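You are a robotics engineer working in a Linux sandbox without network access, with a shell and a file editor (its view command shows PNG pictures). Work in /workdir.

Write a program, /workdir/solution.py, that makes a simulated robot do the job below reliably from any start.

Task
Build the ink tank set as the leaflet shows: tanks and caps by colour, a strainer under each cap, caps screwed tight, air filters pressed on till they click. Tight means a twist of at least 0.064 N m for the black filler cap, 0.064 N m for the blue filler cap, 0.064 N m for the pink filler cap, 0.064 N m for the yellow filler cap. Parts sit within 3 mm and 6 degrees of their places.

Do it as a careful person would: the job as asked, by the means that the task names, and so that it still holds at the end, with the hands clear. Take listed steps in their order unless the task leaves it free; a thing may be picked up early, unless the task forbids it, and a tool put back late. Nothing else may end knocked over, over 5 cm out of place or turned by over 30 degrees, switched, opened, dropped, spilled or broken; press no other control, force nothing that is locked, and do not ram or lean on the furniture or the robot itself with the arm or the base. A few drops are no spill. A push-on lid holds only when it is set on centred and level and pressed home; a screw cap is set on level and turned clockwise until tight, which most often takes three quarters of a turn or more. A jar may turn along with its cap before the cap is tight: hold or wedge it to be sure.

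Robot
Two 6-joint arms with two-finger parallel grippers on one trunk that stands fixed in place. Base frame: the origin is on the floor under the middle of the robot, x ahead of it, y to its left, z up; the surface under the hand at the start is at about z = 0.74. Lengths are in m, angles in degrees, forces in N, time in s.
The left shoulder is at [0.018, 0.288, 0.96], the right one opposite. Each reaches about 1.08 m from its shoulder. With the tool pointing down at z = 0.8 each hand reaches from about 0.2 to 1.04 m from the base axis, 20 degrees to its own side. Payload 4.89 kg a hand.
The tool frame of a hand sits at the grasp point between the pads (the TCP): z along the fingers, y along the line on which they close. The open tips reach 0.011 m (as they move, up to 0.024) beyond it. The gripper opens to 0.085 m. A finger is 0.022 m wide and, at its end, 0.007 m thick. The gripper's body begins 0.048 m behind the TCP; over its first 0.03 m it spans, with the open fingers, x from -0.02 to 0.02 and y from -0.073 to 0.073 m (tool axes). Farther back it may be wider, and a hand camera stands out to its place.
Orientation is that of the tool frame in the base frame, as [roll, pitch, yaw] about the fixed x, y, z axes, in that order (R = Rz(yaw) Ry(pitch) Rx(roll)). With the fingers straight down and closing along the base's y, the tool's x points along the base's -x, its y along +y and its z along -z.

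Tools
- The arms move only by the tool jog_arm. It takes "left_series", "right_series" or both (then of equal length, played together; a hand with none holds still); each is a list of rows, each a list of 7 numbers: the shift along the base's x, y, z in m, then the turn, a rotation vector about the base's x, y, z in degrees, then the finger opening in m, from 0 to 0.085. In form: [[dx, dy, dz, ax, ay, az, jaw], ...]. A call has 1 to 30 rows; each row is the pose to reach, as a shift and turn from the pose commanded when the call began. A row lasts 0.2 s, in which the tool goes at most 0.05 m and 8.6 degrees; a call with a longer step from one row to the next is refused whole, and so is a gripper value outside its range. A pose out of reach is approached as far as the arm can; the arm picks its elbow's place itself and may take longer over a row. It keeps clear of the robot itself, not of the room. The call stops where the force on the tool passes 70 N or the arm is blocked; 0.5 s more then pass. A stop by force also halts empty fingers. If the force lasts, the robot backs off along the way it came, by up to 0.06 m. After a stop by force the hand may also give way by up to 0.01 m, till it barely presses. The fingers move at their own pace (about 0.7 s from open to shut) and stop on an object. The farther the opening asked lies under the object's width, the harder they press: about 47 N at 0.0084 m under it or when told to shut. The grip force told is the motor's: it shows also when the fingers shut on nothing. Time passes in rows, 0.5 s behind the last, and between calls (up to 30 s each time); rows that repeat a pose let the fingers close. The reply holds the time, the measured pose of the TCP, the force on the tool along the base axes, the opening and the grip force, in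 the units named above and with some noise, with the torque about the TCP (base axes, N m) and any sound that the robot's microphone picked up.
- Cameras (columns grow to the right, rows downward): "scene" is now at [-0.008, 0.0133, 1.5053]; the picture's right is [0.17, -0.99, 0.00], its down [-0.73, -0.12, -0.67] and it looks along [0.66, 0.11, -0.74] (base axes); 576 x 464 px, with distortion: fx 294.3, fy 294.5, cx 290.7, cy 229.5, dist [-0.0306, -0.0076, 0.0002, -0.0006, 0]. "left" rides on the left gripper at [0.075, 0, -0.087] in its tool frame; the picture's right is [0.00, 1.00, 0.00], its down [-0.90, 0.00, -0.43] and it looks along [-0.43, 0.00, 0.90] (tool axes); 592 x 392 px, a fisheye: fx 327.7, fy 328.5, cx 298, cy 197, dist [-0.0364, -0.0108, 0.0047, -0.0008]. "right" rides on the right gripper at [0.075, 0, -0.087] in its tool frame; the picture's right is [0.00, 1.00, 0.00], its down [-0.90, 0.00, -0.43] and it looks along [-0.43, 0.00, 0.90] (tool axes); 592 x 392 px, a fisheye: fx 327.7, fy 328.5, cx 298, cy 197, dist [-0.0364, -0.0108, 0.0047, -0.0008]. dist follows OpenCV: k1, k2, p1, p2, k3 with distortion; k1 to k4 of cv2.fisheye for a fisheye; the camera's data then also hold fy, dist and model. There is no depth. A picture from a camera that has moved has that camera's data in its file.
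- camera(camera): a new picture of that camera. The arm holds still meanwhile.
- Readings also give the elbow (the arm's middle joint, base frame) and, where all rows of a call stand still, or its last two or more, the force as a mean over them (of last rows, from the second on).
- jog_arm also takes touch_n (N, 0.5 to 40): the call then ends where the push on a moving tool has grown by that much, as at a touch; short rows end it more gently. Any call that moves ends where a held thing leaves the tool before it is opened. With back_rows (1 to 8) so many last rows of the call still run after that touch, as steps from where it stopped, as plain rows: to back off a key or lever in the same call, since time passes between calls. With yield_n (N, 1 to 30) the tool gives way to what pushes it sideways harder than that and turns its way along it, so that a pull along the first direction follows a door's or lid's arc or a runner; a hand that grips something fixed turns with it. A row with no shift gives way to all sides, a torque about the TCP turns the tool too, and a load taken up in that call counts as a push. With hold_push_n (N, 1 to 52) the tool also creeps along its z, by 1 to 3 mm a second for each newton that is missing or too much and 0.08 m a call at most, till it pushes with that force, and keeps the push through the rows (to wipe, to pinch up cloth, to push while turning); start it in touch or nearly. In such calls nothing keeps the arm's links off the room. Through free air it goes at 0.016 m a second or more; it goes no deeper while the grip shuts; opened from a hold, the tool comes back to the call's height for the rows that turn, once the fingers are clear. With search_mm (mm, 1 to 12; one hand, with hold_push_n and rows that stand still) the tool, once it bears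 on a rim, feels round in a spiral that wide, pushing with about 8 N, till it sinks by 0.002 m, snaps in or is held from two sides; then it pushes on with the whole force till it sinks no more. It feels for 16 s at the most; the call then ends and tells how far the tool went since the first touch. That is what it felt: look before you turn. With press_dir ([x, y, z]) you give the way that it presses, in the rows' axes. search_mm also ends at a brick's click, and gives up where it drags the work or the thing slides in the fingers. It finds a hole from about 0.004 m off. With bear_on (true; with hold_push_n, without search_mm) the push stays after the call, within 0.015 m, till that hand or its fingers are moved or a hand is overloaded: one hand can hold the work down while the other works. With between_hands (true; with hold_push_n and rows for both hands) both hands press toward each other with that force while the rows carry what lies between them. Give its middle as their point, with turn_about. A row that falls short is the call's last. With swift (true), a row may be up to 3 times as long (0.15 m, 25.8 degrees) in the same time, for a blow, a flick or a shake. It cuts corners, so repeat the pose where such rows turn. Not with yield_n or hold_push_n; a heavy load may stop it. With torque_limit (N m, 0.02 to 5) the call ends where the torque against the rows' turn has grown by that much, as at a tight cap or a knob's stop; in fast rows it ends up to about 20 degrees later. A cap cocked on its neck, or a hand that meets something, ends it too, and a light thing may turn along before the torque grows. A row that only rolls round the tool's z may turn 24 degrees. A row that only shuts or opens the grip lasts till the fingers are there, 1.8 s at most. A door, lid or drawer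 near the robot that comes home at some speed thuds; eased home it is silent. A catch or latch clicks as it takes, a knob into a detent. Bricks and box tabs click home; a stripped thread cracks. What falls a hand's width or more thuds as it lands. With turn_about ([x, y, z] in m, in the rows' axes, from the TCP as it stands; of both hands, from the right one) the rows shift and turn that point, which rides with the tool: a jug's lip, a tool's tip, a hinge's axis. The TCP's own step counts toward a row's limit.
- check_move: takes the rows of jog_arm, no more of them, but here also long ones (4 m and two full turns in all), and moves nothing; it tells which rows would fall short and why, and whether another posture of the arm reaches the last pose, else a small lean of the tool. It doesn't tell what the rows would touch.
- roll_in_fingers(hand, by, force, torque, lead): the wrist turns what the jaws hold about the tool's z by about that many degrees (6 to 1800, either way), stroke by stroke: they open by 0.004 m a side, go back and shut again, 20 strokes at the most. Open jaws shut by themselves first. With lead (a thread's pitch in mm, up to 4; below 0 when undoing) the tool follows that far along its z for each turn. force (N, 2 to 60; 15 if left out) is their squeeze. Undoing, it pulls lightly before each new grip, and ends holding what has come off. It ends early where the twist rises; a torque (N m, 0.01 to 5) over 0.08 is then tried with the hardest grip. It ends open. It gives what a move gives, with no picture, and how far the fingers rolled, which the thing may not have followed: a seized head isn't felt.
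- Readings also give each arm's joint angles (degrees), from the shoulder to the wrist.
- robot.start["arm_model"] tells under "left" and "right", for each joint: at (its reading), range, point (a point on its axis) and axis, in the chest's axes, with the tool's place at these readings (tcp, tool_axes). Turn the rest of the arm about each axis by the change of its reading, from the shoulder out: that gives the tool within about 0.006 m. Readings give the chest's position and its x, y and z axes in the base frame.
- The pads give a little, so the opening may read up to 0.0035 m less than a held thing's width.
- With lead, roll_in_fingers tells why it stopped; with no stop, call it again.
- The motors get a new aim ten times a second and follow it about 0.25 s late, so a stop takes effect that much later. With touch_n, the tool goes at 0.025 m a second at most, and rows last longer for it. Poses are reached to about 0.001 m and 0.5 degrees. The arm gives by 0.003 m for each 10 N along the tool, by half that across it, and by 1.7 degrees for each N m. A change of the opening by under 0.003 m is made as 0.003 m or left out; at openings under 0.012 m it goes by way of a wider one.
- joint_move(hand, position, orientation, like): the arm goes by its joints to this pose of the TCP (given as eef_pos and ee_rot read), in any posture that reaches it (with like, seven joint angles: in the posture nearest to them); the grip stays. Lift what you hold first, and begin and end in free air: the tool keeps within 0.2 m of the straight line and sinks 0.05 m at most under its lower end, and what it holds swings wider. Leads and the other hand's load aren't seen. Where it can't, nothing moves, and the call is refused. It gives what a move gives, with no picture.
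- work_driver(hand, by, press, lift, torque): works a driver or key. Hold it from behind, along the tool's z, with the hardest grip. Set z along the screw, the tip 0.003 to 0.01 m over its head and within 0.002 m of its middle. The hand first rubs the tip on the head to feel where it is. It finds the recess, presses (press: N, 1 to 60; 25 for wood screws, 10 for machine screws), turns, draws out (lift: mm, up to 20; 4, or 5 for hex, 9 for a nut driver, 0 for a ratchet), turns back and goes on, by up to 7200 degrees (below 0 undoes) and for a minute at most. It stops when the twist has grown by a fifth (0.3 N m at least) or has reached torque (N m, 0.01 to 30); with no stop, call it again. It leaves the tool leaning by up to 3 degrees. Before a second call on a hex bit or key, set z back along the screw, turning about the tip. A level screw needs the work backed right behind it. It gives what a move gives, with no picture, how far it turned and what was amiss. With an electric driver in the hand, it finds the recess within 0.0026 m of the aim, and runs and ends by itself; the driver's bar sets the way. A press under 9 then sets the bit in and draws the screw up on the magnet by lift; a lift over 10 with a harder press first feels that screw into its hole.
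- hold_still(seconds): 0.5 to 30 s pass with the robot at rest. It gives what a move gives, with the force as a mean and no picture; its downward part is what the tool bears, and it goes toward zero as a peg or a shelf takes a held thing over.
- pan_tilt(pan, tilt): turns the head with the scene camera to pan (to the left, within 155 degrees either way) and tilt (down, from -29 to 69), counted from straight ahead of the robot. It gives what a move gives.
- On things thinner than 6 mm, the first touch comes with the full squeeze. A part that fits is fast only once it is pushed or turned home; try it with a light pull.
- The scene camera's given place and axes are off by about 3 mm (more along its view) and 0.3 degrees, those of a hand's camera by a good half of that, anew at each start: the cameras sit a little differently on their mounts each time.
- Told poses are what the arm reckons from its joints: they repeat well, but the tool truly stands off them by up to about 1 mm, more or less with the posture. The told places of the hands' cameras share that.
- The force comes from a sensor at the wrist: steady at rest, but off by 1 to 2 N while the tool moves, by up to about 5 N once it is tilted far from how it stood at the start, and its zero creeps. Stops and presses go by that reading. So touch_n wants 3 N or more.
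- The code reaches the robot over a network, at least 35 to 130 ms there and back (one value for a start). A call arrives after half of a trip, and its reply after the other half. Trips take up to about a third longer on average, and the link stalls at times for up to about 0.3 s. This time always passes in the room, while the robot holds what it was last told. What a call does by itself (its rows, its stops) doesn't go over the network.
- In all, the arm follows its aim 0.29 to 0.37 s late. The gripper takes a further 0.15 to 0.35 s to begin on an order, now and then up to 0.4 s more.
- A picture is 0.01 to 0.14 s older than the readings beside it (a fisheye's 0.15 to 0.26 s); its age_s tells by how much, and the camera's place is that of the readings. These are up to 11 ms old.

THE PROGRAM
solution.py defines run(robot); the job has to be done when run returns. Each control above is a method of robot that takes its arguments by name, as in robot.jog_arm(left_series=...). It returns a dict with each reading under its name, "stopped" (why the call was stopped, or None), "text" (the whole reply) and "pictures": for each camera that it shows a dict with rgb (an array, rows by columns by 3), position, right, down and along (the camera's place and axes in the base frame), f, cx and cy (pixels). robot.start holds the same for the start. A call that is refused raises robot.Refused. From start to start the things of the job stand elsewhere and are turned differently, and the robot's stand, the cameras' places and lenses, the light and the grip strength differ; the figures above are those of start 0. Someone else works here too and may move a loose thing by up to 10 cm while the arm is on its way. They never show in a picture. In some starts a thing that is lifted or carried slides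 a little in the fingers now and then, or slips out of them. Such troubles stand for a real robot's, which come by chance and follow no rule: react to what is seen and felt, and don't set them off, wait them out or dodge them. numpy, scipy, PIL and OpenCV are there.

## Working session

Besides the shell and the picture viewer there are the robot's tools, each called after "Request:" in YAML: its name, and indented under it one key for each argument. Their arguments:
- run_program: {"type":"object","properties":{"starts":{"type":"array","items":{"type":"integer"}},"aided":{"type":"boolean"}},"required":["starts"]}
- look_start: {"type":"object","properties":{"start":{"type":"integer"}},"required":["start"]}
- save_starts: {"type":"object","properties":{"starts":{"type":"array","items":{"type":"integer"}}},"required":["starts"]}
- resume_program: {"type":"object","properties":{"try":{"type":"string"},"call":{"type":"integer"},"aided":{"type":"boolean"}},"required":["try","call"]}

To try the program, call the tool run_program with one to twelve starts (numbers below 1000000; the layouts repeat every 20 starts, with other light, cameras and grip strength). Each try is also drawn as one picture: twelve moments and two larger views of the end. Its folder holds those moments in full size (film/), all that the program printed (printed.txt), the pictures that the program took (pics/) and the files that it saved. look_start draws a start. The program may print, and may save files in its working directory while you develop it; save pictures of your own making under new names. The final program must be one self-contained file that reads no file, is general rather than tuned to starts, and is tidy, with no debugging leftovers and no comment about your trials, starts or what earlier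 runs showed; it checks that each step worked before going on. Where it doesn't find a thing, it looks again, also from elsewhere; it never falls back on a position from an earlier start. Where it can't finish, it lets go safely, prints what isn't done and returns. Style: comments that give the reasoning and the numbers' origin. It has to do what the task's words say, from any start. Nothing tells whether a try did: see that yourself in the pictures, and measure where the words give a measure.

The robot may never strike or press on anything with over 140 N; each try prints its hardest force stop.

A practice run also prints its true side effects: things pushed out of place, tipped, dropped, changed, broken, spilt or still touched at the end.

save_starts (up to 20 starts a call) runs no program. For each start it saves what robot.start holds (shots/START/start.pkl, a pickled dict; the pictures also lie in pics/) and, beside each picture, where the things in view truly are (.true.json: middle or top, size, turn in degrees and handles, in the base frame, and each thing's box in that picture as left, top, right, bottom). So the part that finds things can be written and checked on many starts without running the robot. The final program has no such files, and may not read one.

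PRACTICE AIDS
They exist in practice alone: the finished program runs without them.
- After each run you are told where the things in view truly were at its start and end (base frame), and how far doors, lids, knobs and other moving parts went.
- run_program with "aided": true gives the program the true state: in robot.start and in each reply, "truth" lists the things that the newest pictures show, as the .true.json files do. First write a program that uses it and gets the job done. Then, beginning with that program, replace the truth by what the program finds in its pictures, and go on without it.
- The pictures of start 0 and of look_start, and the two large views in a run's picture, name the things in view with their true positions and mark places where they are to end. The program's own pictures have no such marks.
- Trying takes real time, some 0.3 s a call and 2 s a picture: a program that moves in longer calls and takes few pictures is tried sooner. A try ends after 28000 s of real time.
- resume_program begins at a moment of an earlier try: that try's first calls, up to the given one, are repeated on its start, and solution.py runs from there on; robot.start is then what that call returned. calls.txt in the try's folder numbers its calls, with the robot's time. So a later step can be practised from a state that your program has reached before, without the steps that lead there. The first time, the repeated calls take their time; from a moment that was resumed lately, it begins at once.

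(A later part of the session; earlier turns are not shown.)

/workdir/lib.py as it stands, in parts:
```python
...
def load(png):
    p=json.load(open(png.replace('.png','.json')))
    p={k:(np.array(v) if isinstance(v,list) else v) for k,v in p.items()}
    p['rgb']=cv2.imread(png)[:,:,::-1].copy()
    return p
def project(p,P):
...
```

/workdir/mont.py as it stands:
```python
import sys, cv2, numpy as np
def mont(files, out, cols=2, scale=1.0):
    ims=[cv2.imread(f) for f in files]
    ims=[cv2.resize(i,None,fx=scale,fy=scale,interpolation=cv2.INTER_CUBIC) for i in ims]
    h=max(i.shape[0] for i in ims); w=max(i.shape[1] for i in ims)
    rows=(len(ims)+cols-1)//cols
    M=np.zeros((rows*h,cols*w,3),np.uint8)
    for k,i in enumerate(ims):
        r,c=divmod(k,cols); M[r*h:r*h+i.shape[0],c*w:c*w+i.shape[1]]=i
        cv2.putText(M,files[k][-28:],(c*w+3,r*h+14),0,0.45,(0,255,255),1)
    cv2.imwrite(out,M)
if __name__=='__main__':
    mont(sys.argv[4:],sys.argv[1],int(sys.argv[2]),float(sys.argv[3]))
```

Request:
run_program:
  starts: [0]
  aided: true

```text
start 0: the program ran to its end; ended at 17 s after 16 calls; force stops 0; side effects: none; picture: runs/002_start0/film.png
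truly, at the start (base frame, m): tank holder middle [0.678, 0.155, 0.754], turned -84.0 degrees; black ink tank middle [0.63, 0.548, 0.786], turned 97.0 degrees; ink strainer middle [0.781, -0.078, 0.752], turned 9.0 degrees; blue ink tank middle [0.606, 0.433, 0.786], turned 88.0 degrees; ink strainer middle [0.73, -0.121, 0.752], turned 31.0 degrees; pink ink tank middle [0.796, 0.602, 0.786], turned 67.0 degrees; ink strainer middle [0.692, -0.19, 0.752], turned 135.0 degrees; yellow ink tank middle [0.694, 0.378, 0.786], turned 11.0 degrees; ink strainer middle [0.646, -0.17, 0.752], turned -168.0 degrees; tank cover plate middle [0.814, 0.429, 0.754], turned -97.0 degrees; black filler cap middle [0.658, 0.007, 0.752], turned 28.0 degrees; air filter middle [0.787, 0.068, 0.75], turned -91.0 degrees; blue filler cap middle [0.601, -0.275, 0.752], turned -45.0 degrees; air filter middle [0.809, 0.007, 0.75], turned 83.0 degrees; pink filler cap middle [0.562, 0.015, 0.752], turned -165.0 degrees; air filter middle [0.653, -0.07, 0.75], turned 175.0 degrees
truly, at the end (base frame, m): tank holder middle [0.678, 0.155, 0.754], turned -84.0 degrees; black ink tank middle [0.63, 0.548, 0.786], turned 97.0 degrees; ink strainer middle [0.781, -0.078, 0.752], turned 9.0 degrees; blue ink tank middle [0.606, 0.433, 0.786], turned 88.0 degrees; ink strainer middle [0.73, -0.121, 0.752], turned 31.0 degrees; pink ink tank middle [0.796, 0.602, 0.786], turned 67.0 degrees; ink strainer middle [0.692, -0.19, 0.752], turned 135.0 degrees; yellow ink tank middle [0.694, 0.378, 0.786], turned 11.0 degrees; ink strainer middle [0.646, -0.17, 0.752], turned -168.0 degrees; tank cover plate middle [0.814, 0.429, 0.754], turned -97.0 degrees; black filler cap middle [0.658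, 0.007, 0.752], turned 28.0 degrees; air filter middle [0.787, 0.068, 0.75], turned -91.0 degrees; blue filler cap middle [0.601, -0.275, 0.752], turned -45.0 degrees; air filter middle [0.809, 0.007, 0.75], turned 83.0 degrees; pink filler cap middle [0.562, 0.015, 0.752], turned -165.0 degrees; air filter middle [0.653, -0.07, 0.75], turned 175.0 degrees
0.0, 0.9601], 'chest axes': [[1.0, 0.0, 0.0], [0.0, 1.0, 0.0], [0.0, 0.0, 1.0]], 'head pan, tilt': [9.6, 47.7], 'truth': [{'name': 'tank holder', 'centre': [0.678, 0.155, 0.754], 'size': [0.209, 0.087, 0.028], 'yaw': -84.0, 'tilt': 0, 'foot_top_z': [0.74, 0.768]}, {'name': 'black ink tank', 'centre': [0.63, 0.548, 0.786], 'size': [0.036, 0.056, 0.092], 'yaw': 97.0, 'tilt': 0, 'foot_top_z': [0.74, 0.832]}, {'name': 'ink strainer', 'centre': [0.781, -0.078, 0.752], 'size': [0.02, 0.02, 0.025], 'yaw': 9.0, 'tilt': 0, 'foot_top_z': [0.74, 0.765]}, {'name': 'blue ink tank', 'centre': [0.606, 0.433, 0.786], 'size': [0.036, 0.056, 0.092], 'yaw': 88.0, 'tilt': 0, 'foot_top_z': [0.74, 0.832]}, {'name': 'ink strainer', 'centre': [0.73, -0.121, 0.752], 'size': [0.02, 0.02, 0.025], 'yaw': 31.0, 'tilt': 0, 'foot_top_z': [0.74, 0.765]}, {'name': 'pink ink tank', 'centre': [0.796, 0.602, 0.786], 'size': [0.036, 0.056, 0.092], 'yaw': 67.0, 'tilt': 0, 'foot_top_z': [0.74, 0.832]}, {'name': 'ink strainer', 'centre': [0.692, -0.19, 0.752], 'size': [0.02, 0.02, 0.025], 'yaw': 135.0, 'tilt': 0, 'foot_top_z': [0.74, 0.765]}, {'name': 'yellow ink tank', 'centre': [0.694, 0.378, 0.786], 'size': [0.036, 0.056, 0.092], 'yaw': 11.0, 'tilt': 0, 'foot_top_z': [0.74, 0.832]}, {'name': 'ink strainer', 'centre': [0.646, -0.17, 0.752], 'size': [0.02, 0.02, 0.025], 'yaw': -168.0, 'tilt': 0, 'foot_top_z': [0.74, 0.765]}, {'name': 'tank cover plate', 'centre':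 [0.814, 0.429, 0.754], 'size': [0.204, 0.055, 0.005], 'yaw': -97.0, 'tilt': 0, 'foot_top_z': [0.752, 0.757]}, {'name': 'black filler cap', 'centre': [0.658, 0.007, 0.752], 'size': [0.029, 0.029, 0.025], 'yaw': 28.0, 'tilt': 0, 'foot_top_z': [0.74, 0.765]}, {'name': 'air filter', 'centre': [0.787, 0.068, 0.75], 'size': [0.018, 0.018, 0.02], 'yaw': -91.0, 'tilt': 0, 'foot_top_z': [0.74, 0.76]}, {'name': 'blue filler cap', 'centre': [0.601, -0.275, 0.752], 'size': [0.029, 0.029, 0.025], 'yaw': -45.0, 'tilt': 0, 'foot_top_z': [0.74, 0.765]}, {'name': 'air filter', 'centre': [0.809, 0.007, 0.75], 'size': [0.018, 0.018, 0.02], 'yaw': 83.0, 'tilt': 0, 'foot_top_z': [0.74, 0.76]}, {'name': 'pink filler cap', 'centre': [0.562, 0.015, 0.752], 'size': [0.029, 0.029, 0.025], 'yaw': -165.0, 'tilt': 0, 'foot_top_z': [0.74, 0.765]}, {'name': 'air filter', 'centre': [0.653, -0.07, 0.75], 'size': [0.018, 0.018, 0.02], 'yaw': 175.0, 'tilt': 0, 'foot_top_z': [0.74, 0.76]}], 'pictures': []}
taken
['stopped', 'text', 'taken', 'truth', 'pictures'] ['left']
```

```bash
cd /workdir; ls runs/002_start0 runs/002_start0/*/; cat runs/002_start0/calls.txt; cut -c1-400 runs/002_start0/printed.txt | head -40; python3 mont.py v/a.png 3 1 runs/002_start0/pics/*left.png
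```

```text
runs/002_start0:
calls.txt
film
film.png
pics
printed.txt
solution.py

runs/002_start0/film/:
00_0s.png
01_0s.png
02_6s.png
03_6s.png
04_12s.png
05_12s.png
06_17s.png
07_17s.png
08_17s.png
09_17s.png
10_17s.png
11_17s.png

runs/002_start0/pics/:
000_left.json
000_left.png
000_right.json
000_right.png
000_scene.json
000_scene.png
002_left.json
002_left.png
004_left.json
004_left.png
007_left.json
007_left.png
009_left.json
009_left.png
011_left.json
011_left.png
014_left.json
014_left.png
016_left.json
016_left.png
019_scene.json
019_scene.png
1 2.8 s jog_arm
2 2.9 s camera
3 4.5 s jog_arm
4 4.6 s camera
5 6.4 s jog_arm
6 6.5 s camera
7 8.1 s jog_arm
8 8.2 s camera
9 10.0 s jog_arm
10 10.2 s camera
11 11.8 s jog_arm
12 11.9 s camera
13 13.9 s jog_arm
14 14.0 s camera
15 17.2 s jog_arm
16 17.3 s camera
clock: 2.8
left_eef_pos: [0.8795, 0.22, 1.0199]
left_ee_rot: [-180.0, 39.9, 171.1]
left_contact_force: [1.4, 0.0, -0.1]
left_ft_torque: [0.04, 0.12, -0.04]
left_gripper_width: 0.0851
left_grasp_force: 0.0
left_joint angles: [3.6, 35.0, 0.0, 80.1, 154.8, 86.7, -4.1]
left_elbow: [0.3029, 0.3979, 1.3081]
right_eef_pos: [0.6531, -0.314, 1.0515]
right_ee_rot: [180.0, 0.0, 179.9]
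right_contact_force: [0.1, 0.0, -0.1]
right_ft_torque: [0.0, 0.01, 0.0]
right_gripper_width: 0.0851
right_grasp_force: 0.1
right_joint angles: [-2.7, 14.1, 0.0, 87.5, 101.6, 90.0, -2.6]
right_elbow: [0.1629, -0.4179, 1.372]
left joints allow a turn about the tool's z of: [170.0, -180.0]
chest position: [0.0001, 0.0, 0.9601]
chest axes: [[1.0, 0.0, 0.0], [0.0, 1.0, 0.0], [0.0, 0.0, 1.0]]
head pan, tilt: [9.6, 47.7]
{'stopped': None, 'clock': 2.8, 'left_eef_pos': [0.8795, 0.22, 1.0199], 'left_ee_rot': [-180.0, 39.9, 171.1], 'left_contact_force': [1.4, 0.0, -0.1], 'left_ft_torque': [0.04, 0.12, -0.04], 'left_gripper_width': 0.0851, 'left_grasp_force': 0.0, 'left_joint angles': [3.6, 35.0, 0.0, 80.1, 154.8, 86.7, -4.1], 'left_elbow': [0.3029, 0.3979, 1.3081], 'right_eef_pos': [0.6531, -0.314, 1.0515], 'right_ee
taken
['stopped', 'text', 'taken', 'truth', 'pictures'] ['left']
clock: 4.5
left_eef_pos: [0.8596, 0.2202, 0.9299]
left_ee_rot: [-180.0, 39.9, 171.1]
left_contact_force: [1.5, -0.3, -1.3]
left_ft_torque: [0.07, 0.04, -0.02]
left_gripper_width: 0.0851
left_grasp_force: 0.0
left_joint angles: [3.7, 39.1, 0.0, 88.4, 167.3, 86.7, -4.0]
left_elbow: [0.327, 0.396, 1.29]
right_eef_pos: [0.6531, -0.314, 1.0515]
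right_ee_rot: [180.0, 0.0, 179.9]
right_contact_force: [-0.2, 0.3, -0.6]
right_ft_torque: [-0.04, -0.02, 0.0]
right_gripper_width: 0.0851
right_grasp_force: 0.1
right_joint angles: [-2.7, 14.1, 0.0, 87.5, 101.6, 90.0, -2.6]
```

View /workdir/runs/002_start0/film.png

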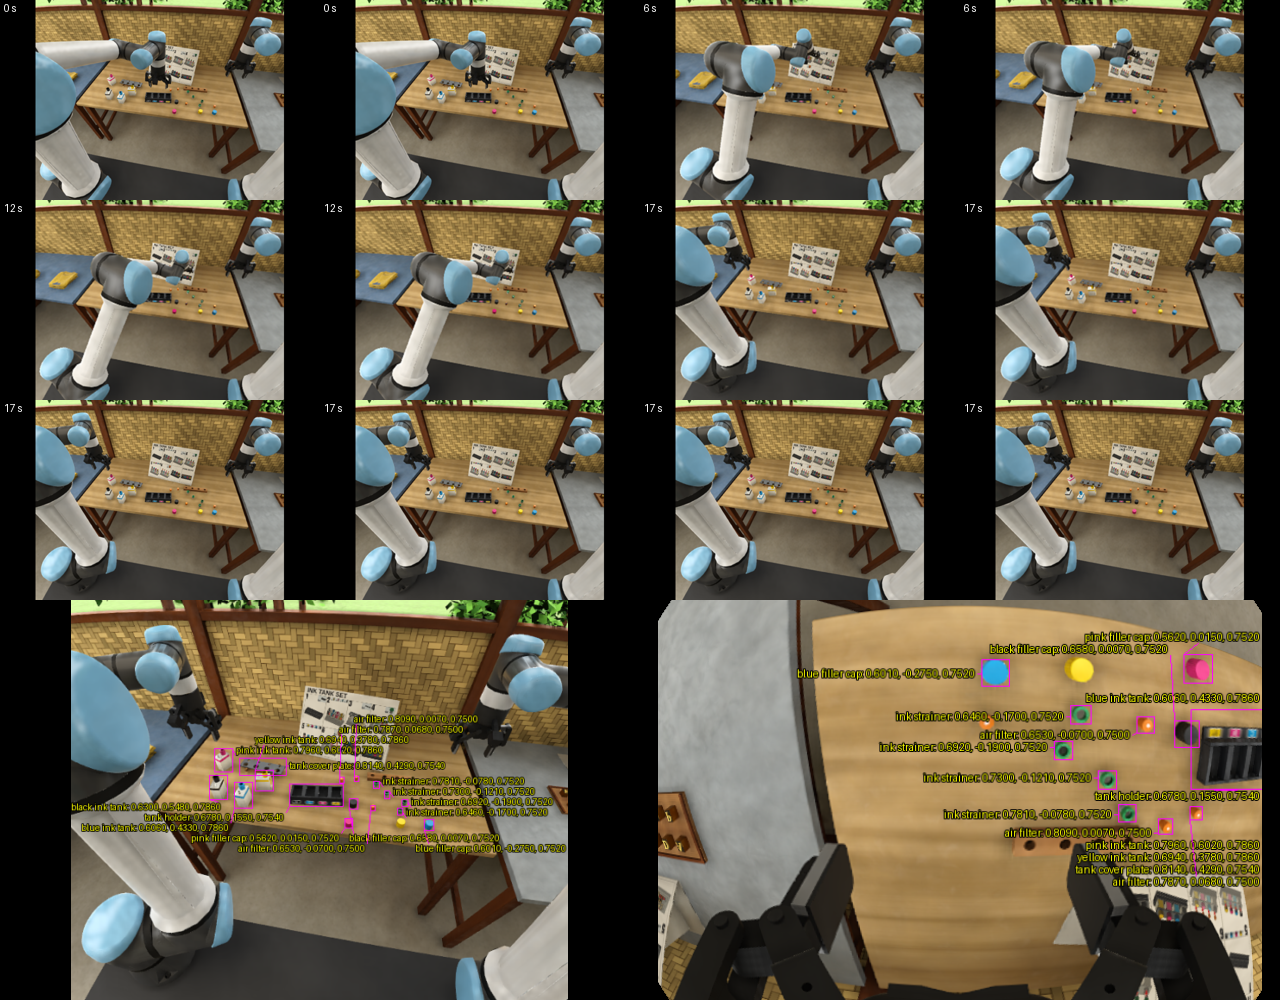

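View /workdir/v/a.png

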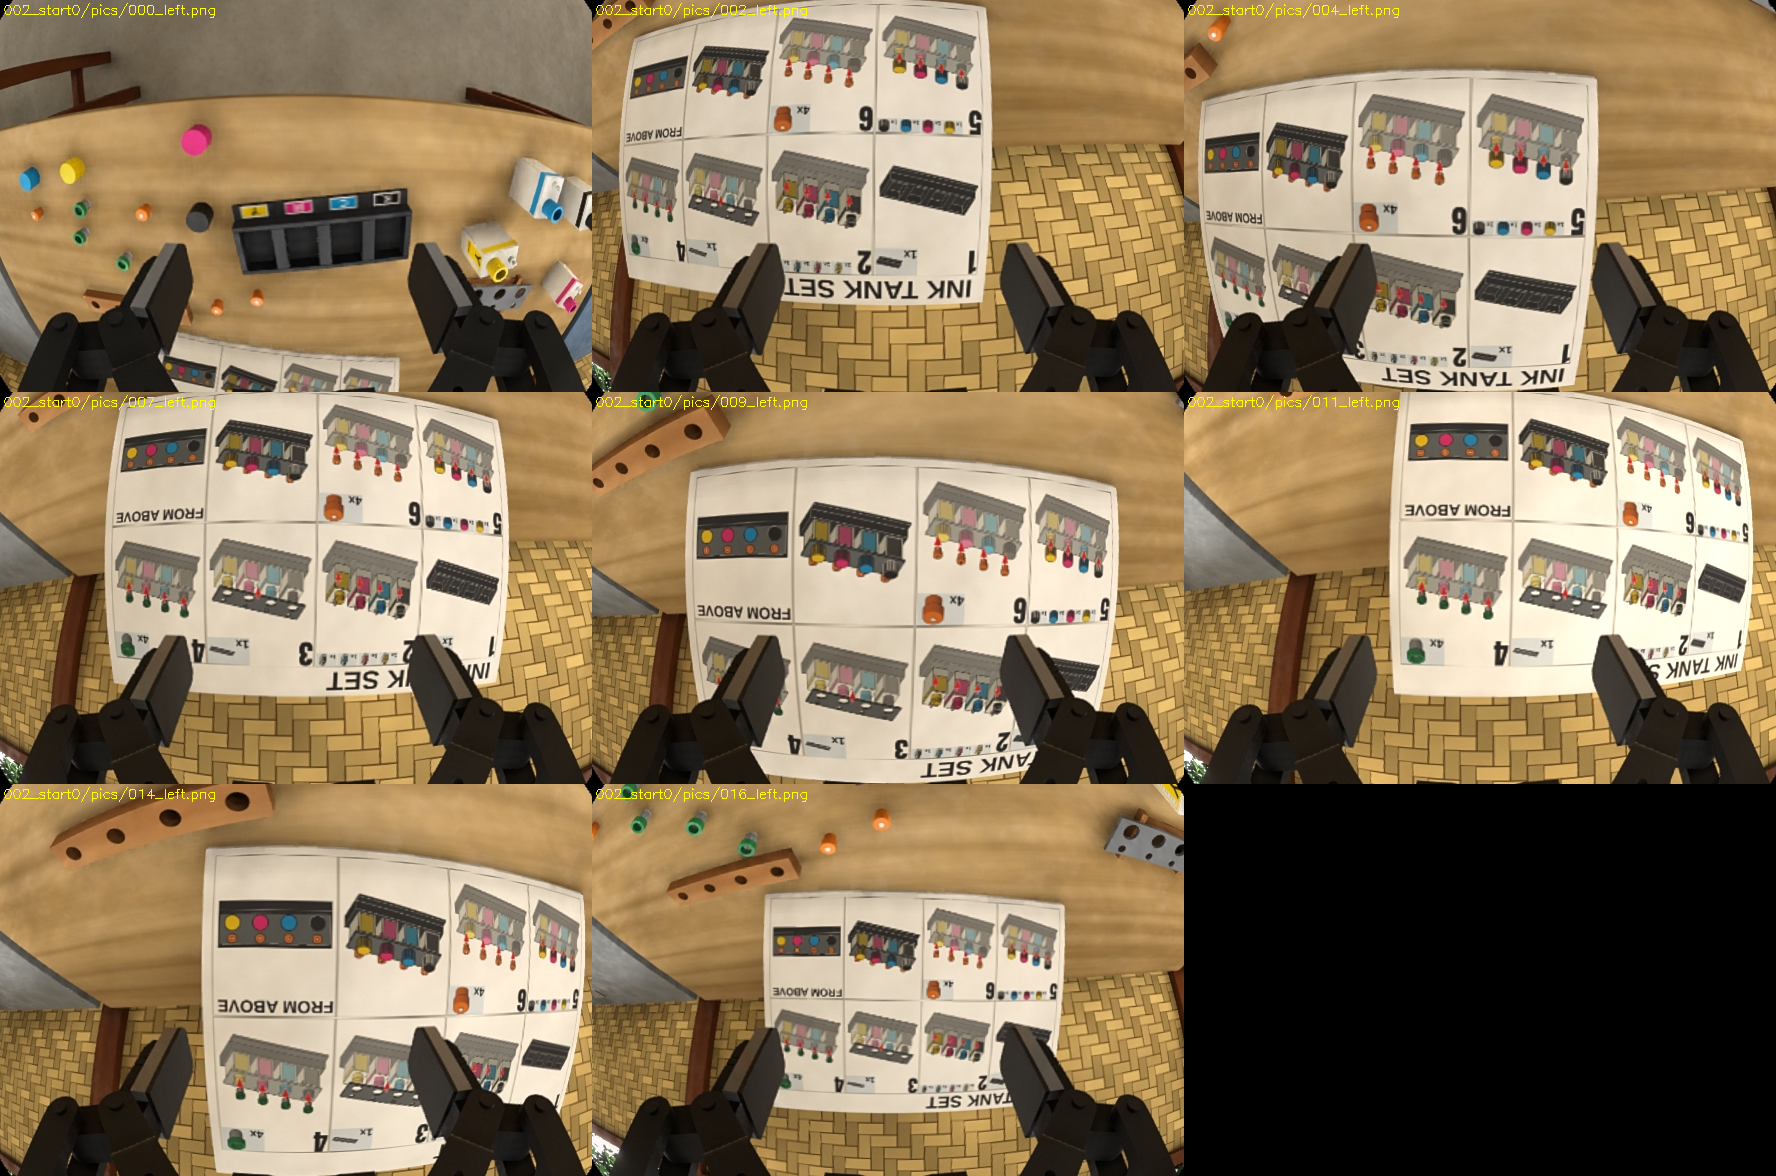

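```bash
cd /workdir; python3 - <<'E'
import cv2,numpy as np
a=cv2.imread('runs/002_start0/pics/002_left.png')[0:310,20:410][::-1,::-1]
b=cv2.imread('runs/002_start0/pics/011_left.png')[0:310,200:590][::-1,::-1]
cv2.imwrite('v/a.png',cv2.resize(a,None,fx=4,fy=4,interpolation=cv2.INTER_CUBIC))
cv2.imwrite('v/b.png',cv2.resize(b,None,fx=4,fy=4,interpolation=cv2.INTER_CUBIC))
E
```

```text
(no output)
```

View /workdir/v/a.png

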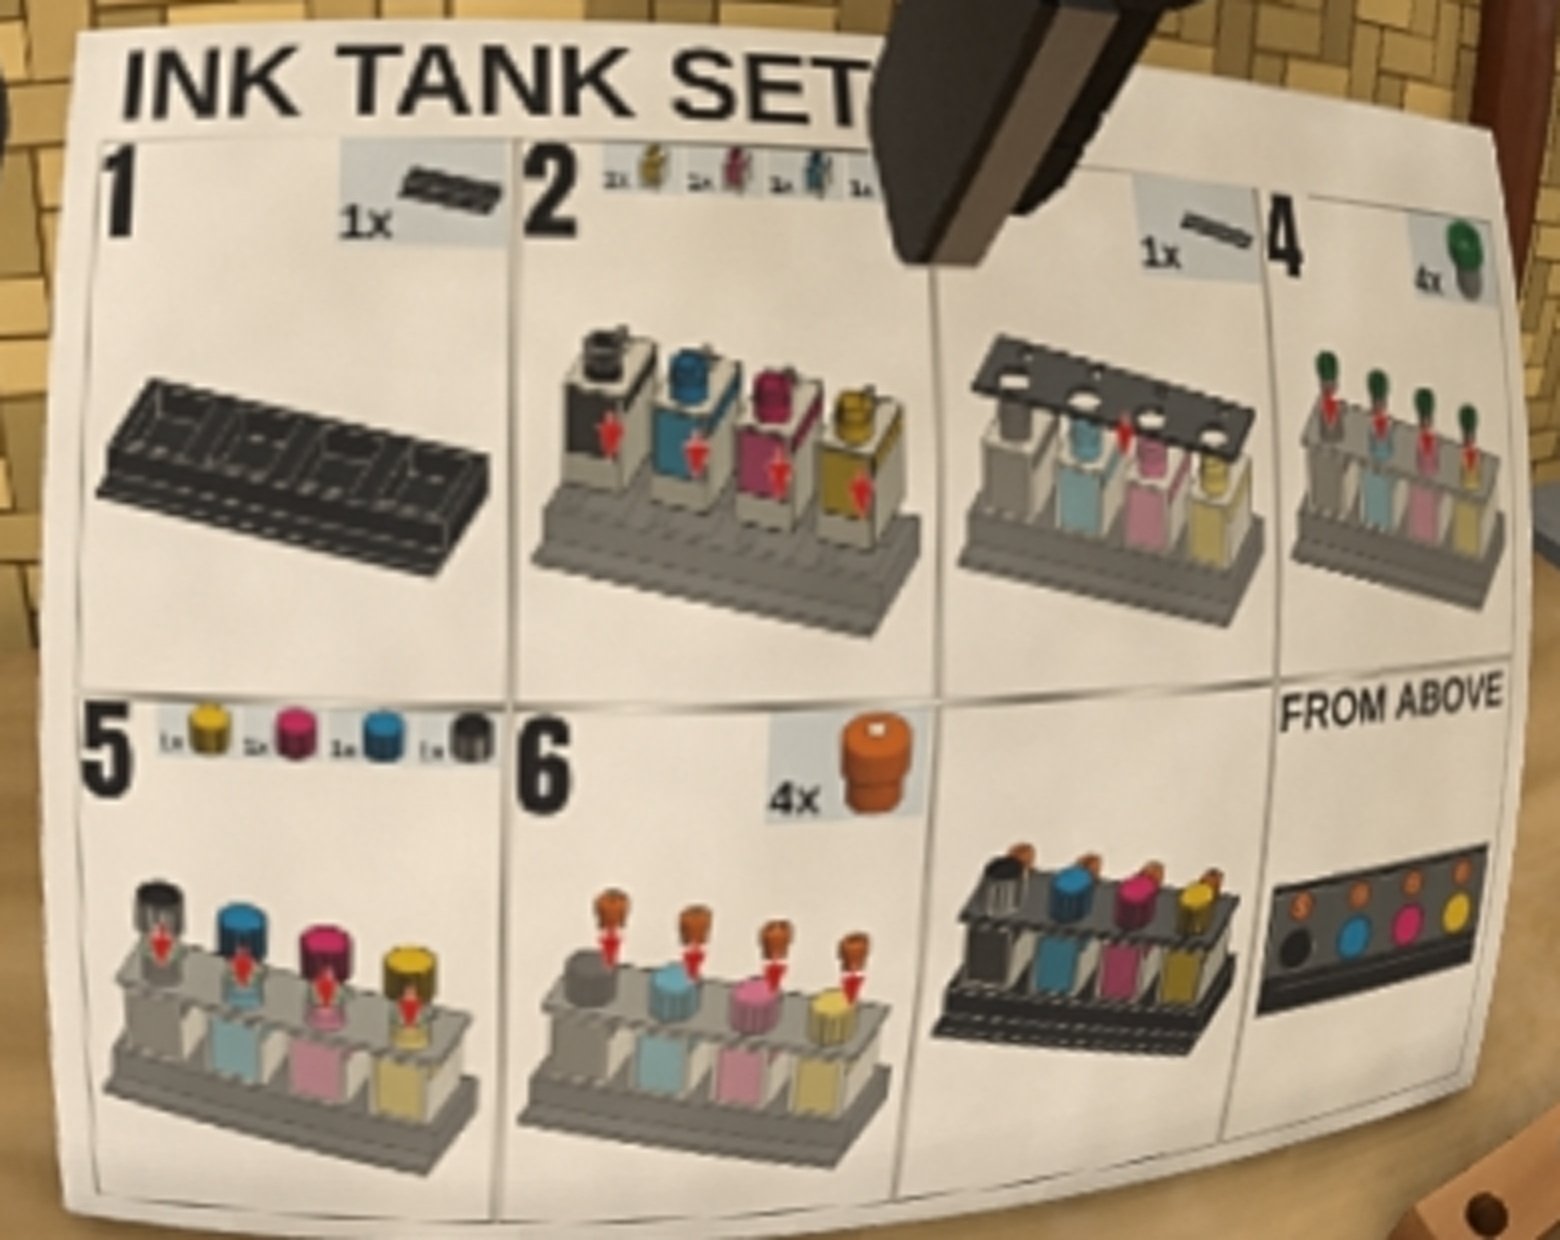

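View /workdir/v/b.png

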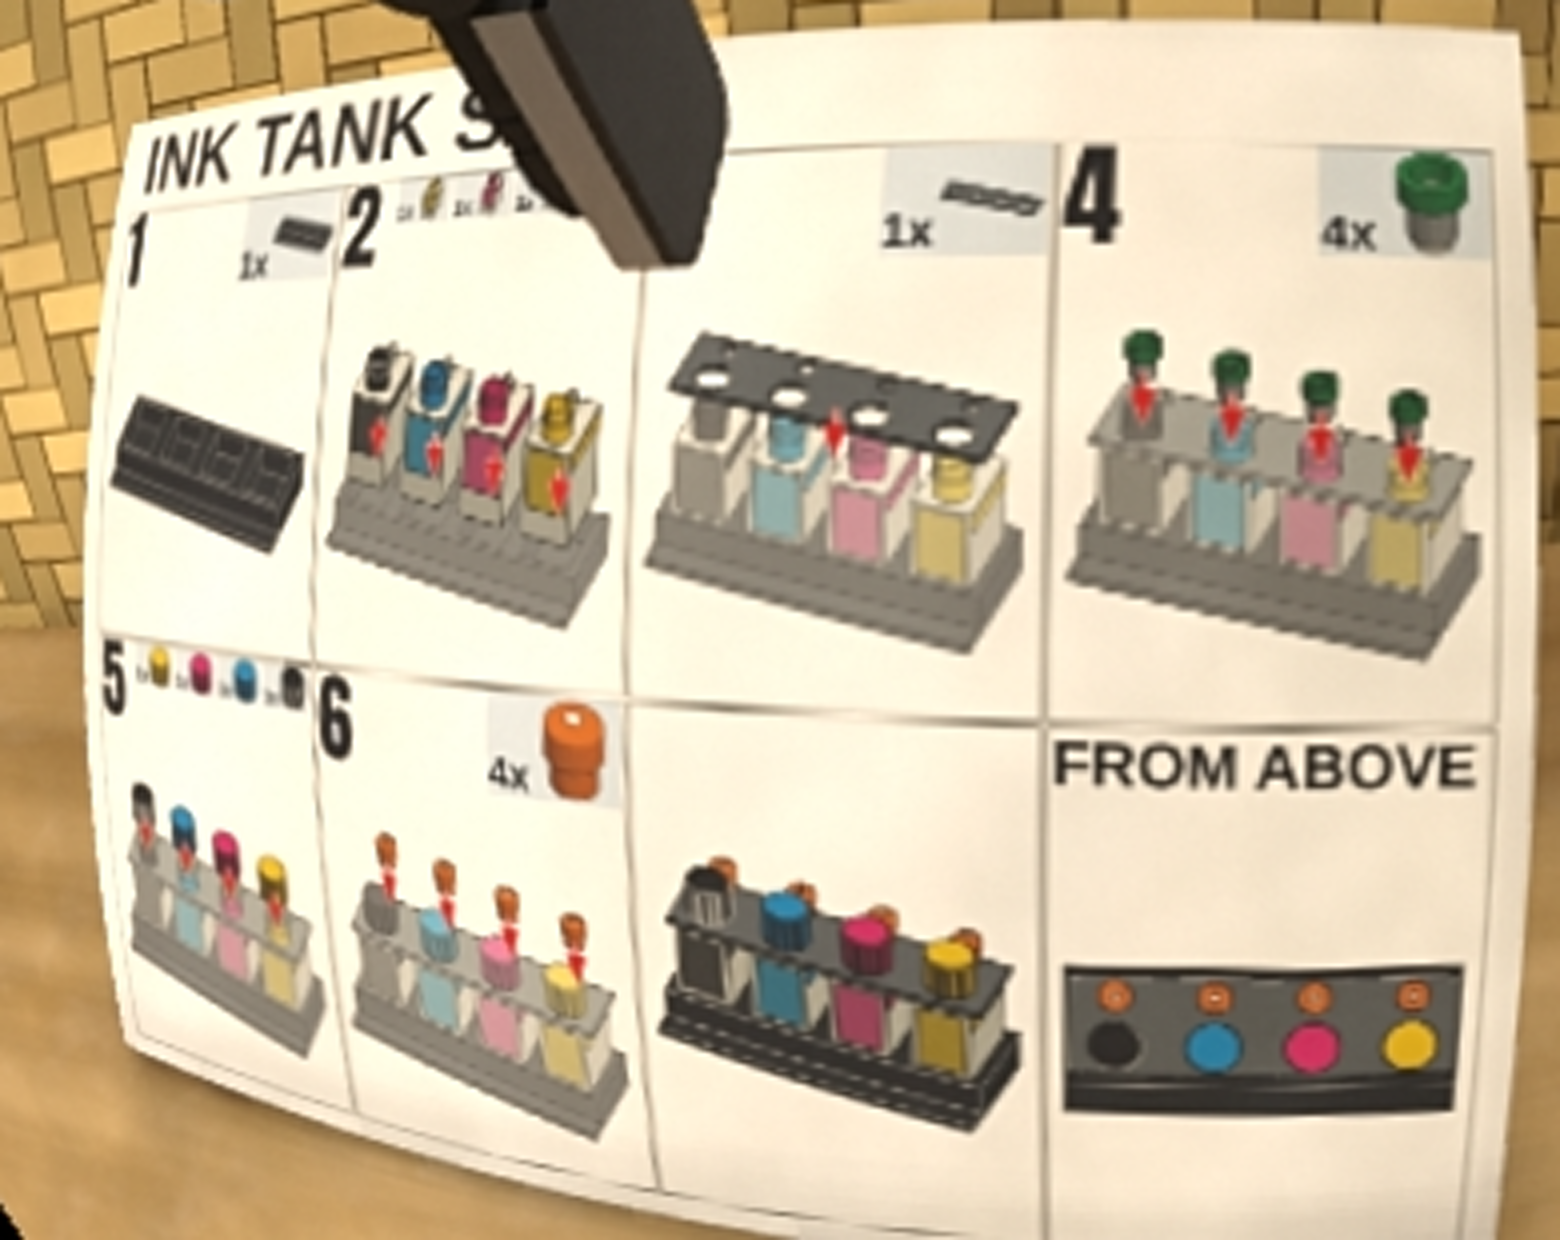

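```bash
cd /workdir; python3 - <<'E'
from lib import *
def sheet(ss,out):
    ims=[]
    for s in ss:
        p=load(f'shots/{s}/pics/000_scene.png')
        res=0.0022
        xs=np.arange(1.2,0.3,-res); ys=np.arange(0.85,-0.55,-res)
        P=np.stack(np.broadcast_arrays(xs[:,None],ys[None,:],0.75),-1)
        uv=project(p,P).astype(np.float32)
        im=cv2.remap(p['rgb'],uv[...,0],uv[...,1],cv2.INTER_CUBIC)[:,:,::-1].copy()
        cv2.putText(im,str(s),(5,25),0,0.9,(0,255,255),2); ims.append(im)
    while len(ims)%3: ims.append(ims[0]*0)
    cv2.imwrite(out,np.vstack([np.hstack(ims[i:i+3]) for i in range(0,len(ims),3)]))
sheet(range(12),'v/a.png'); sheet(range(12,20),'v/b.png')
E
```

```text
(no output)
```

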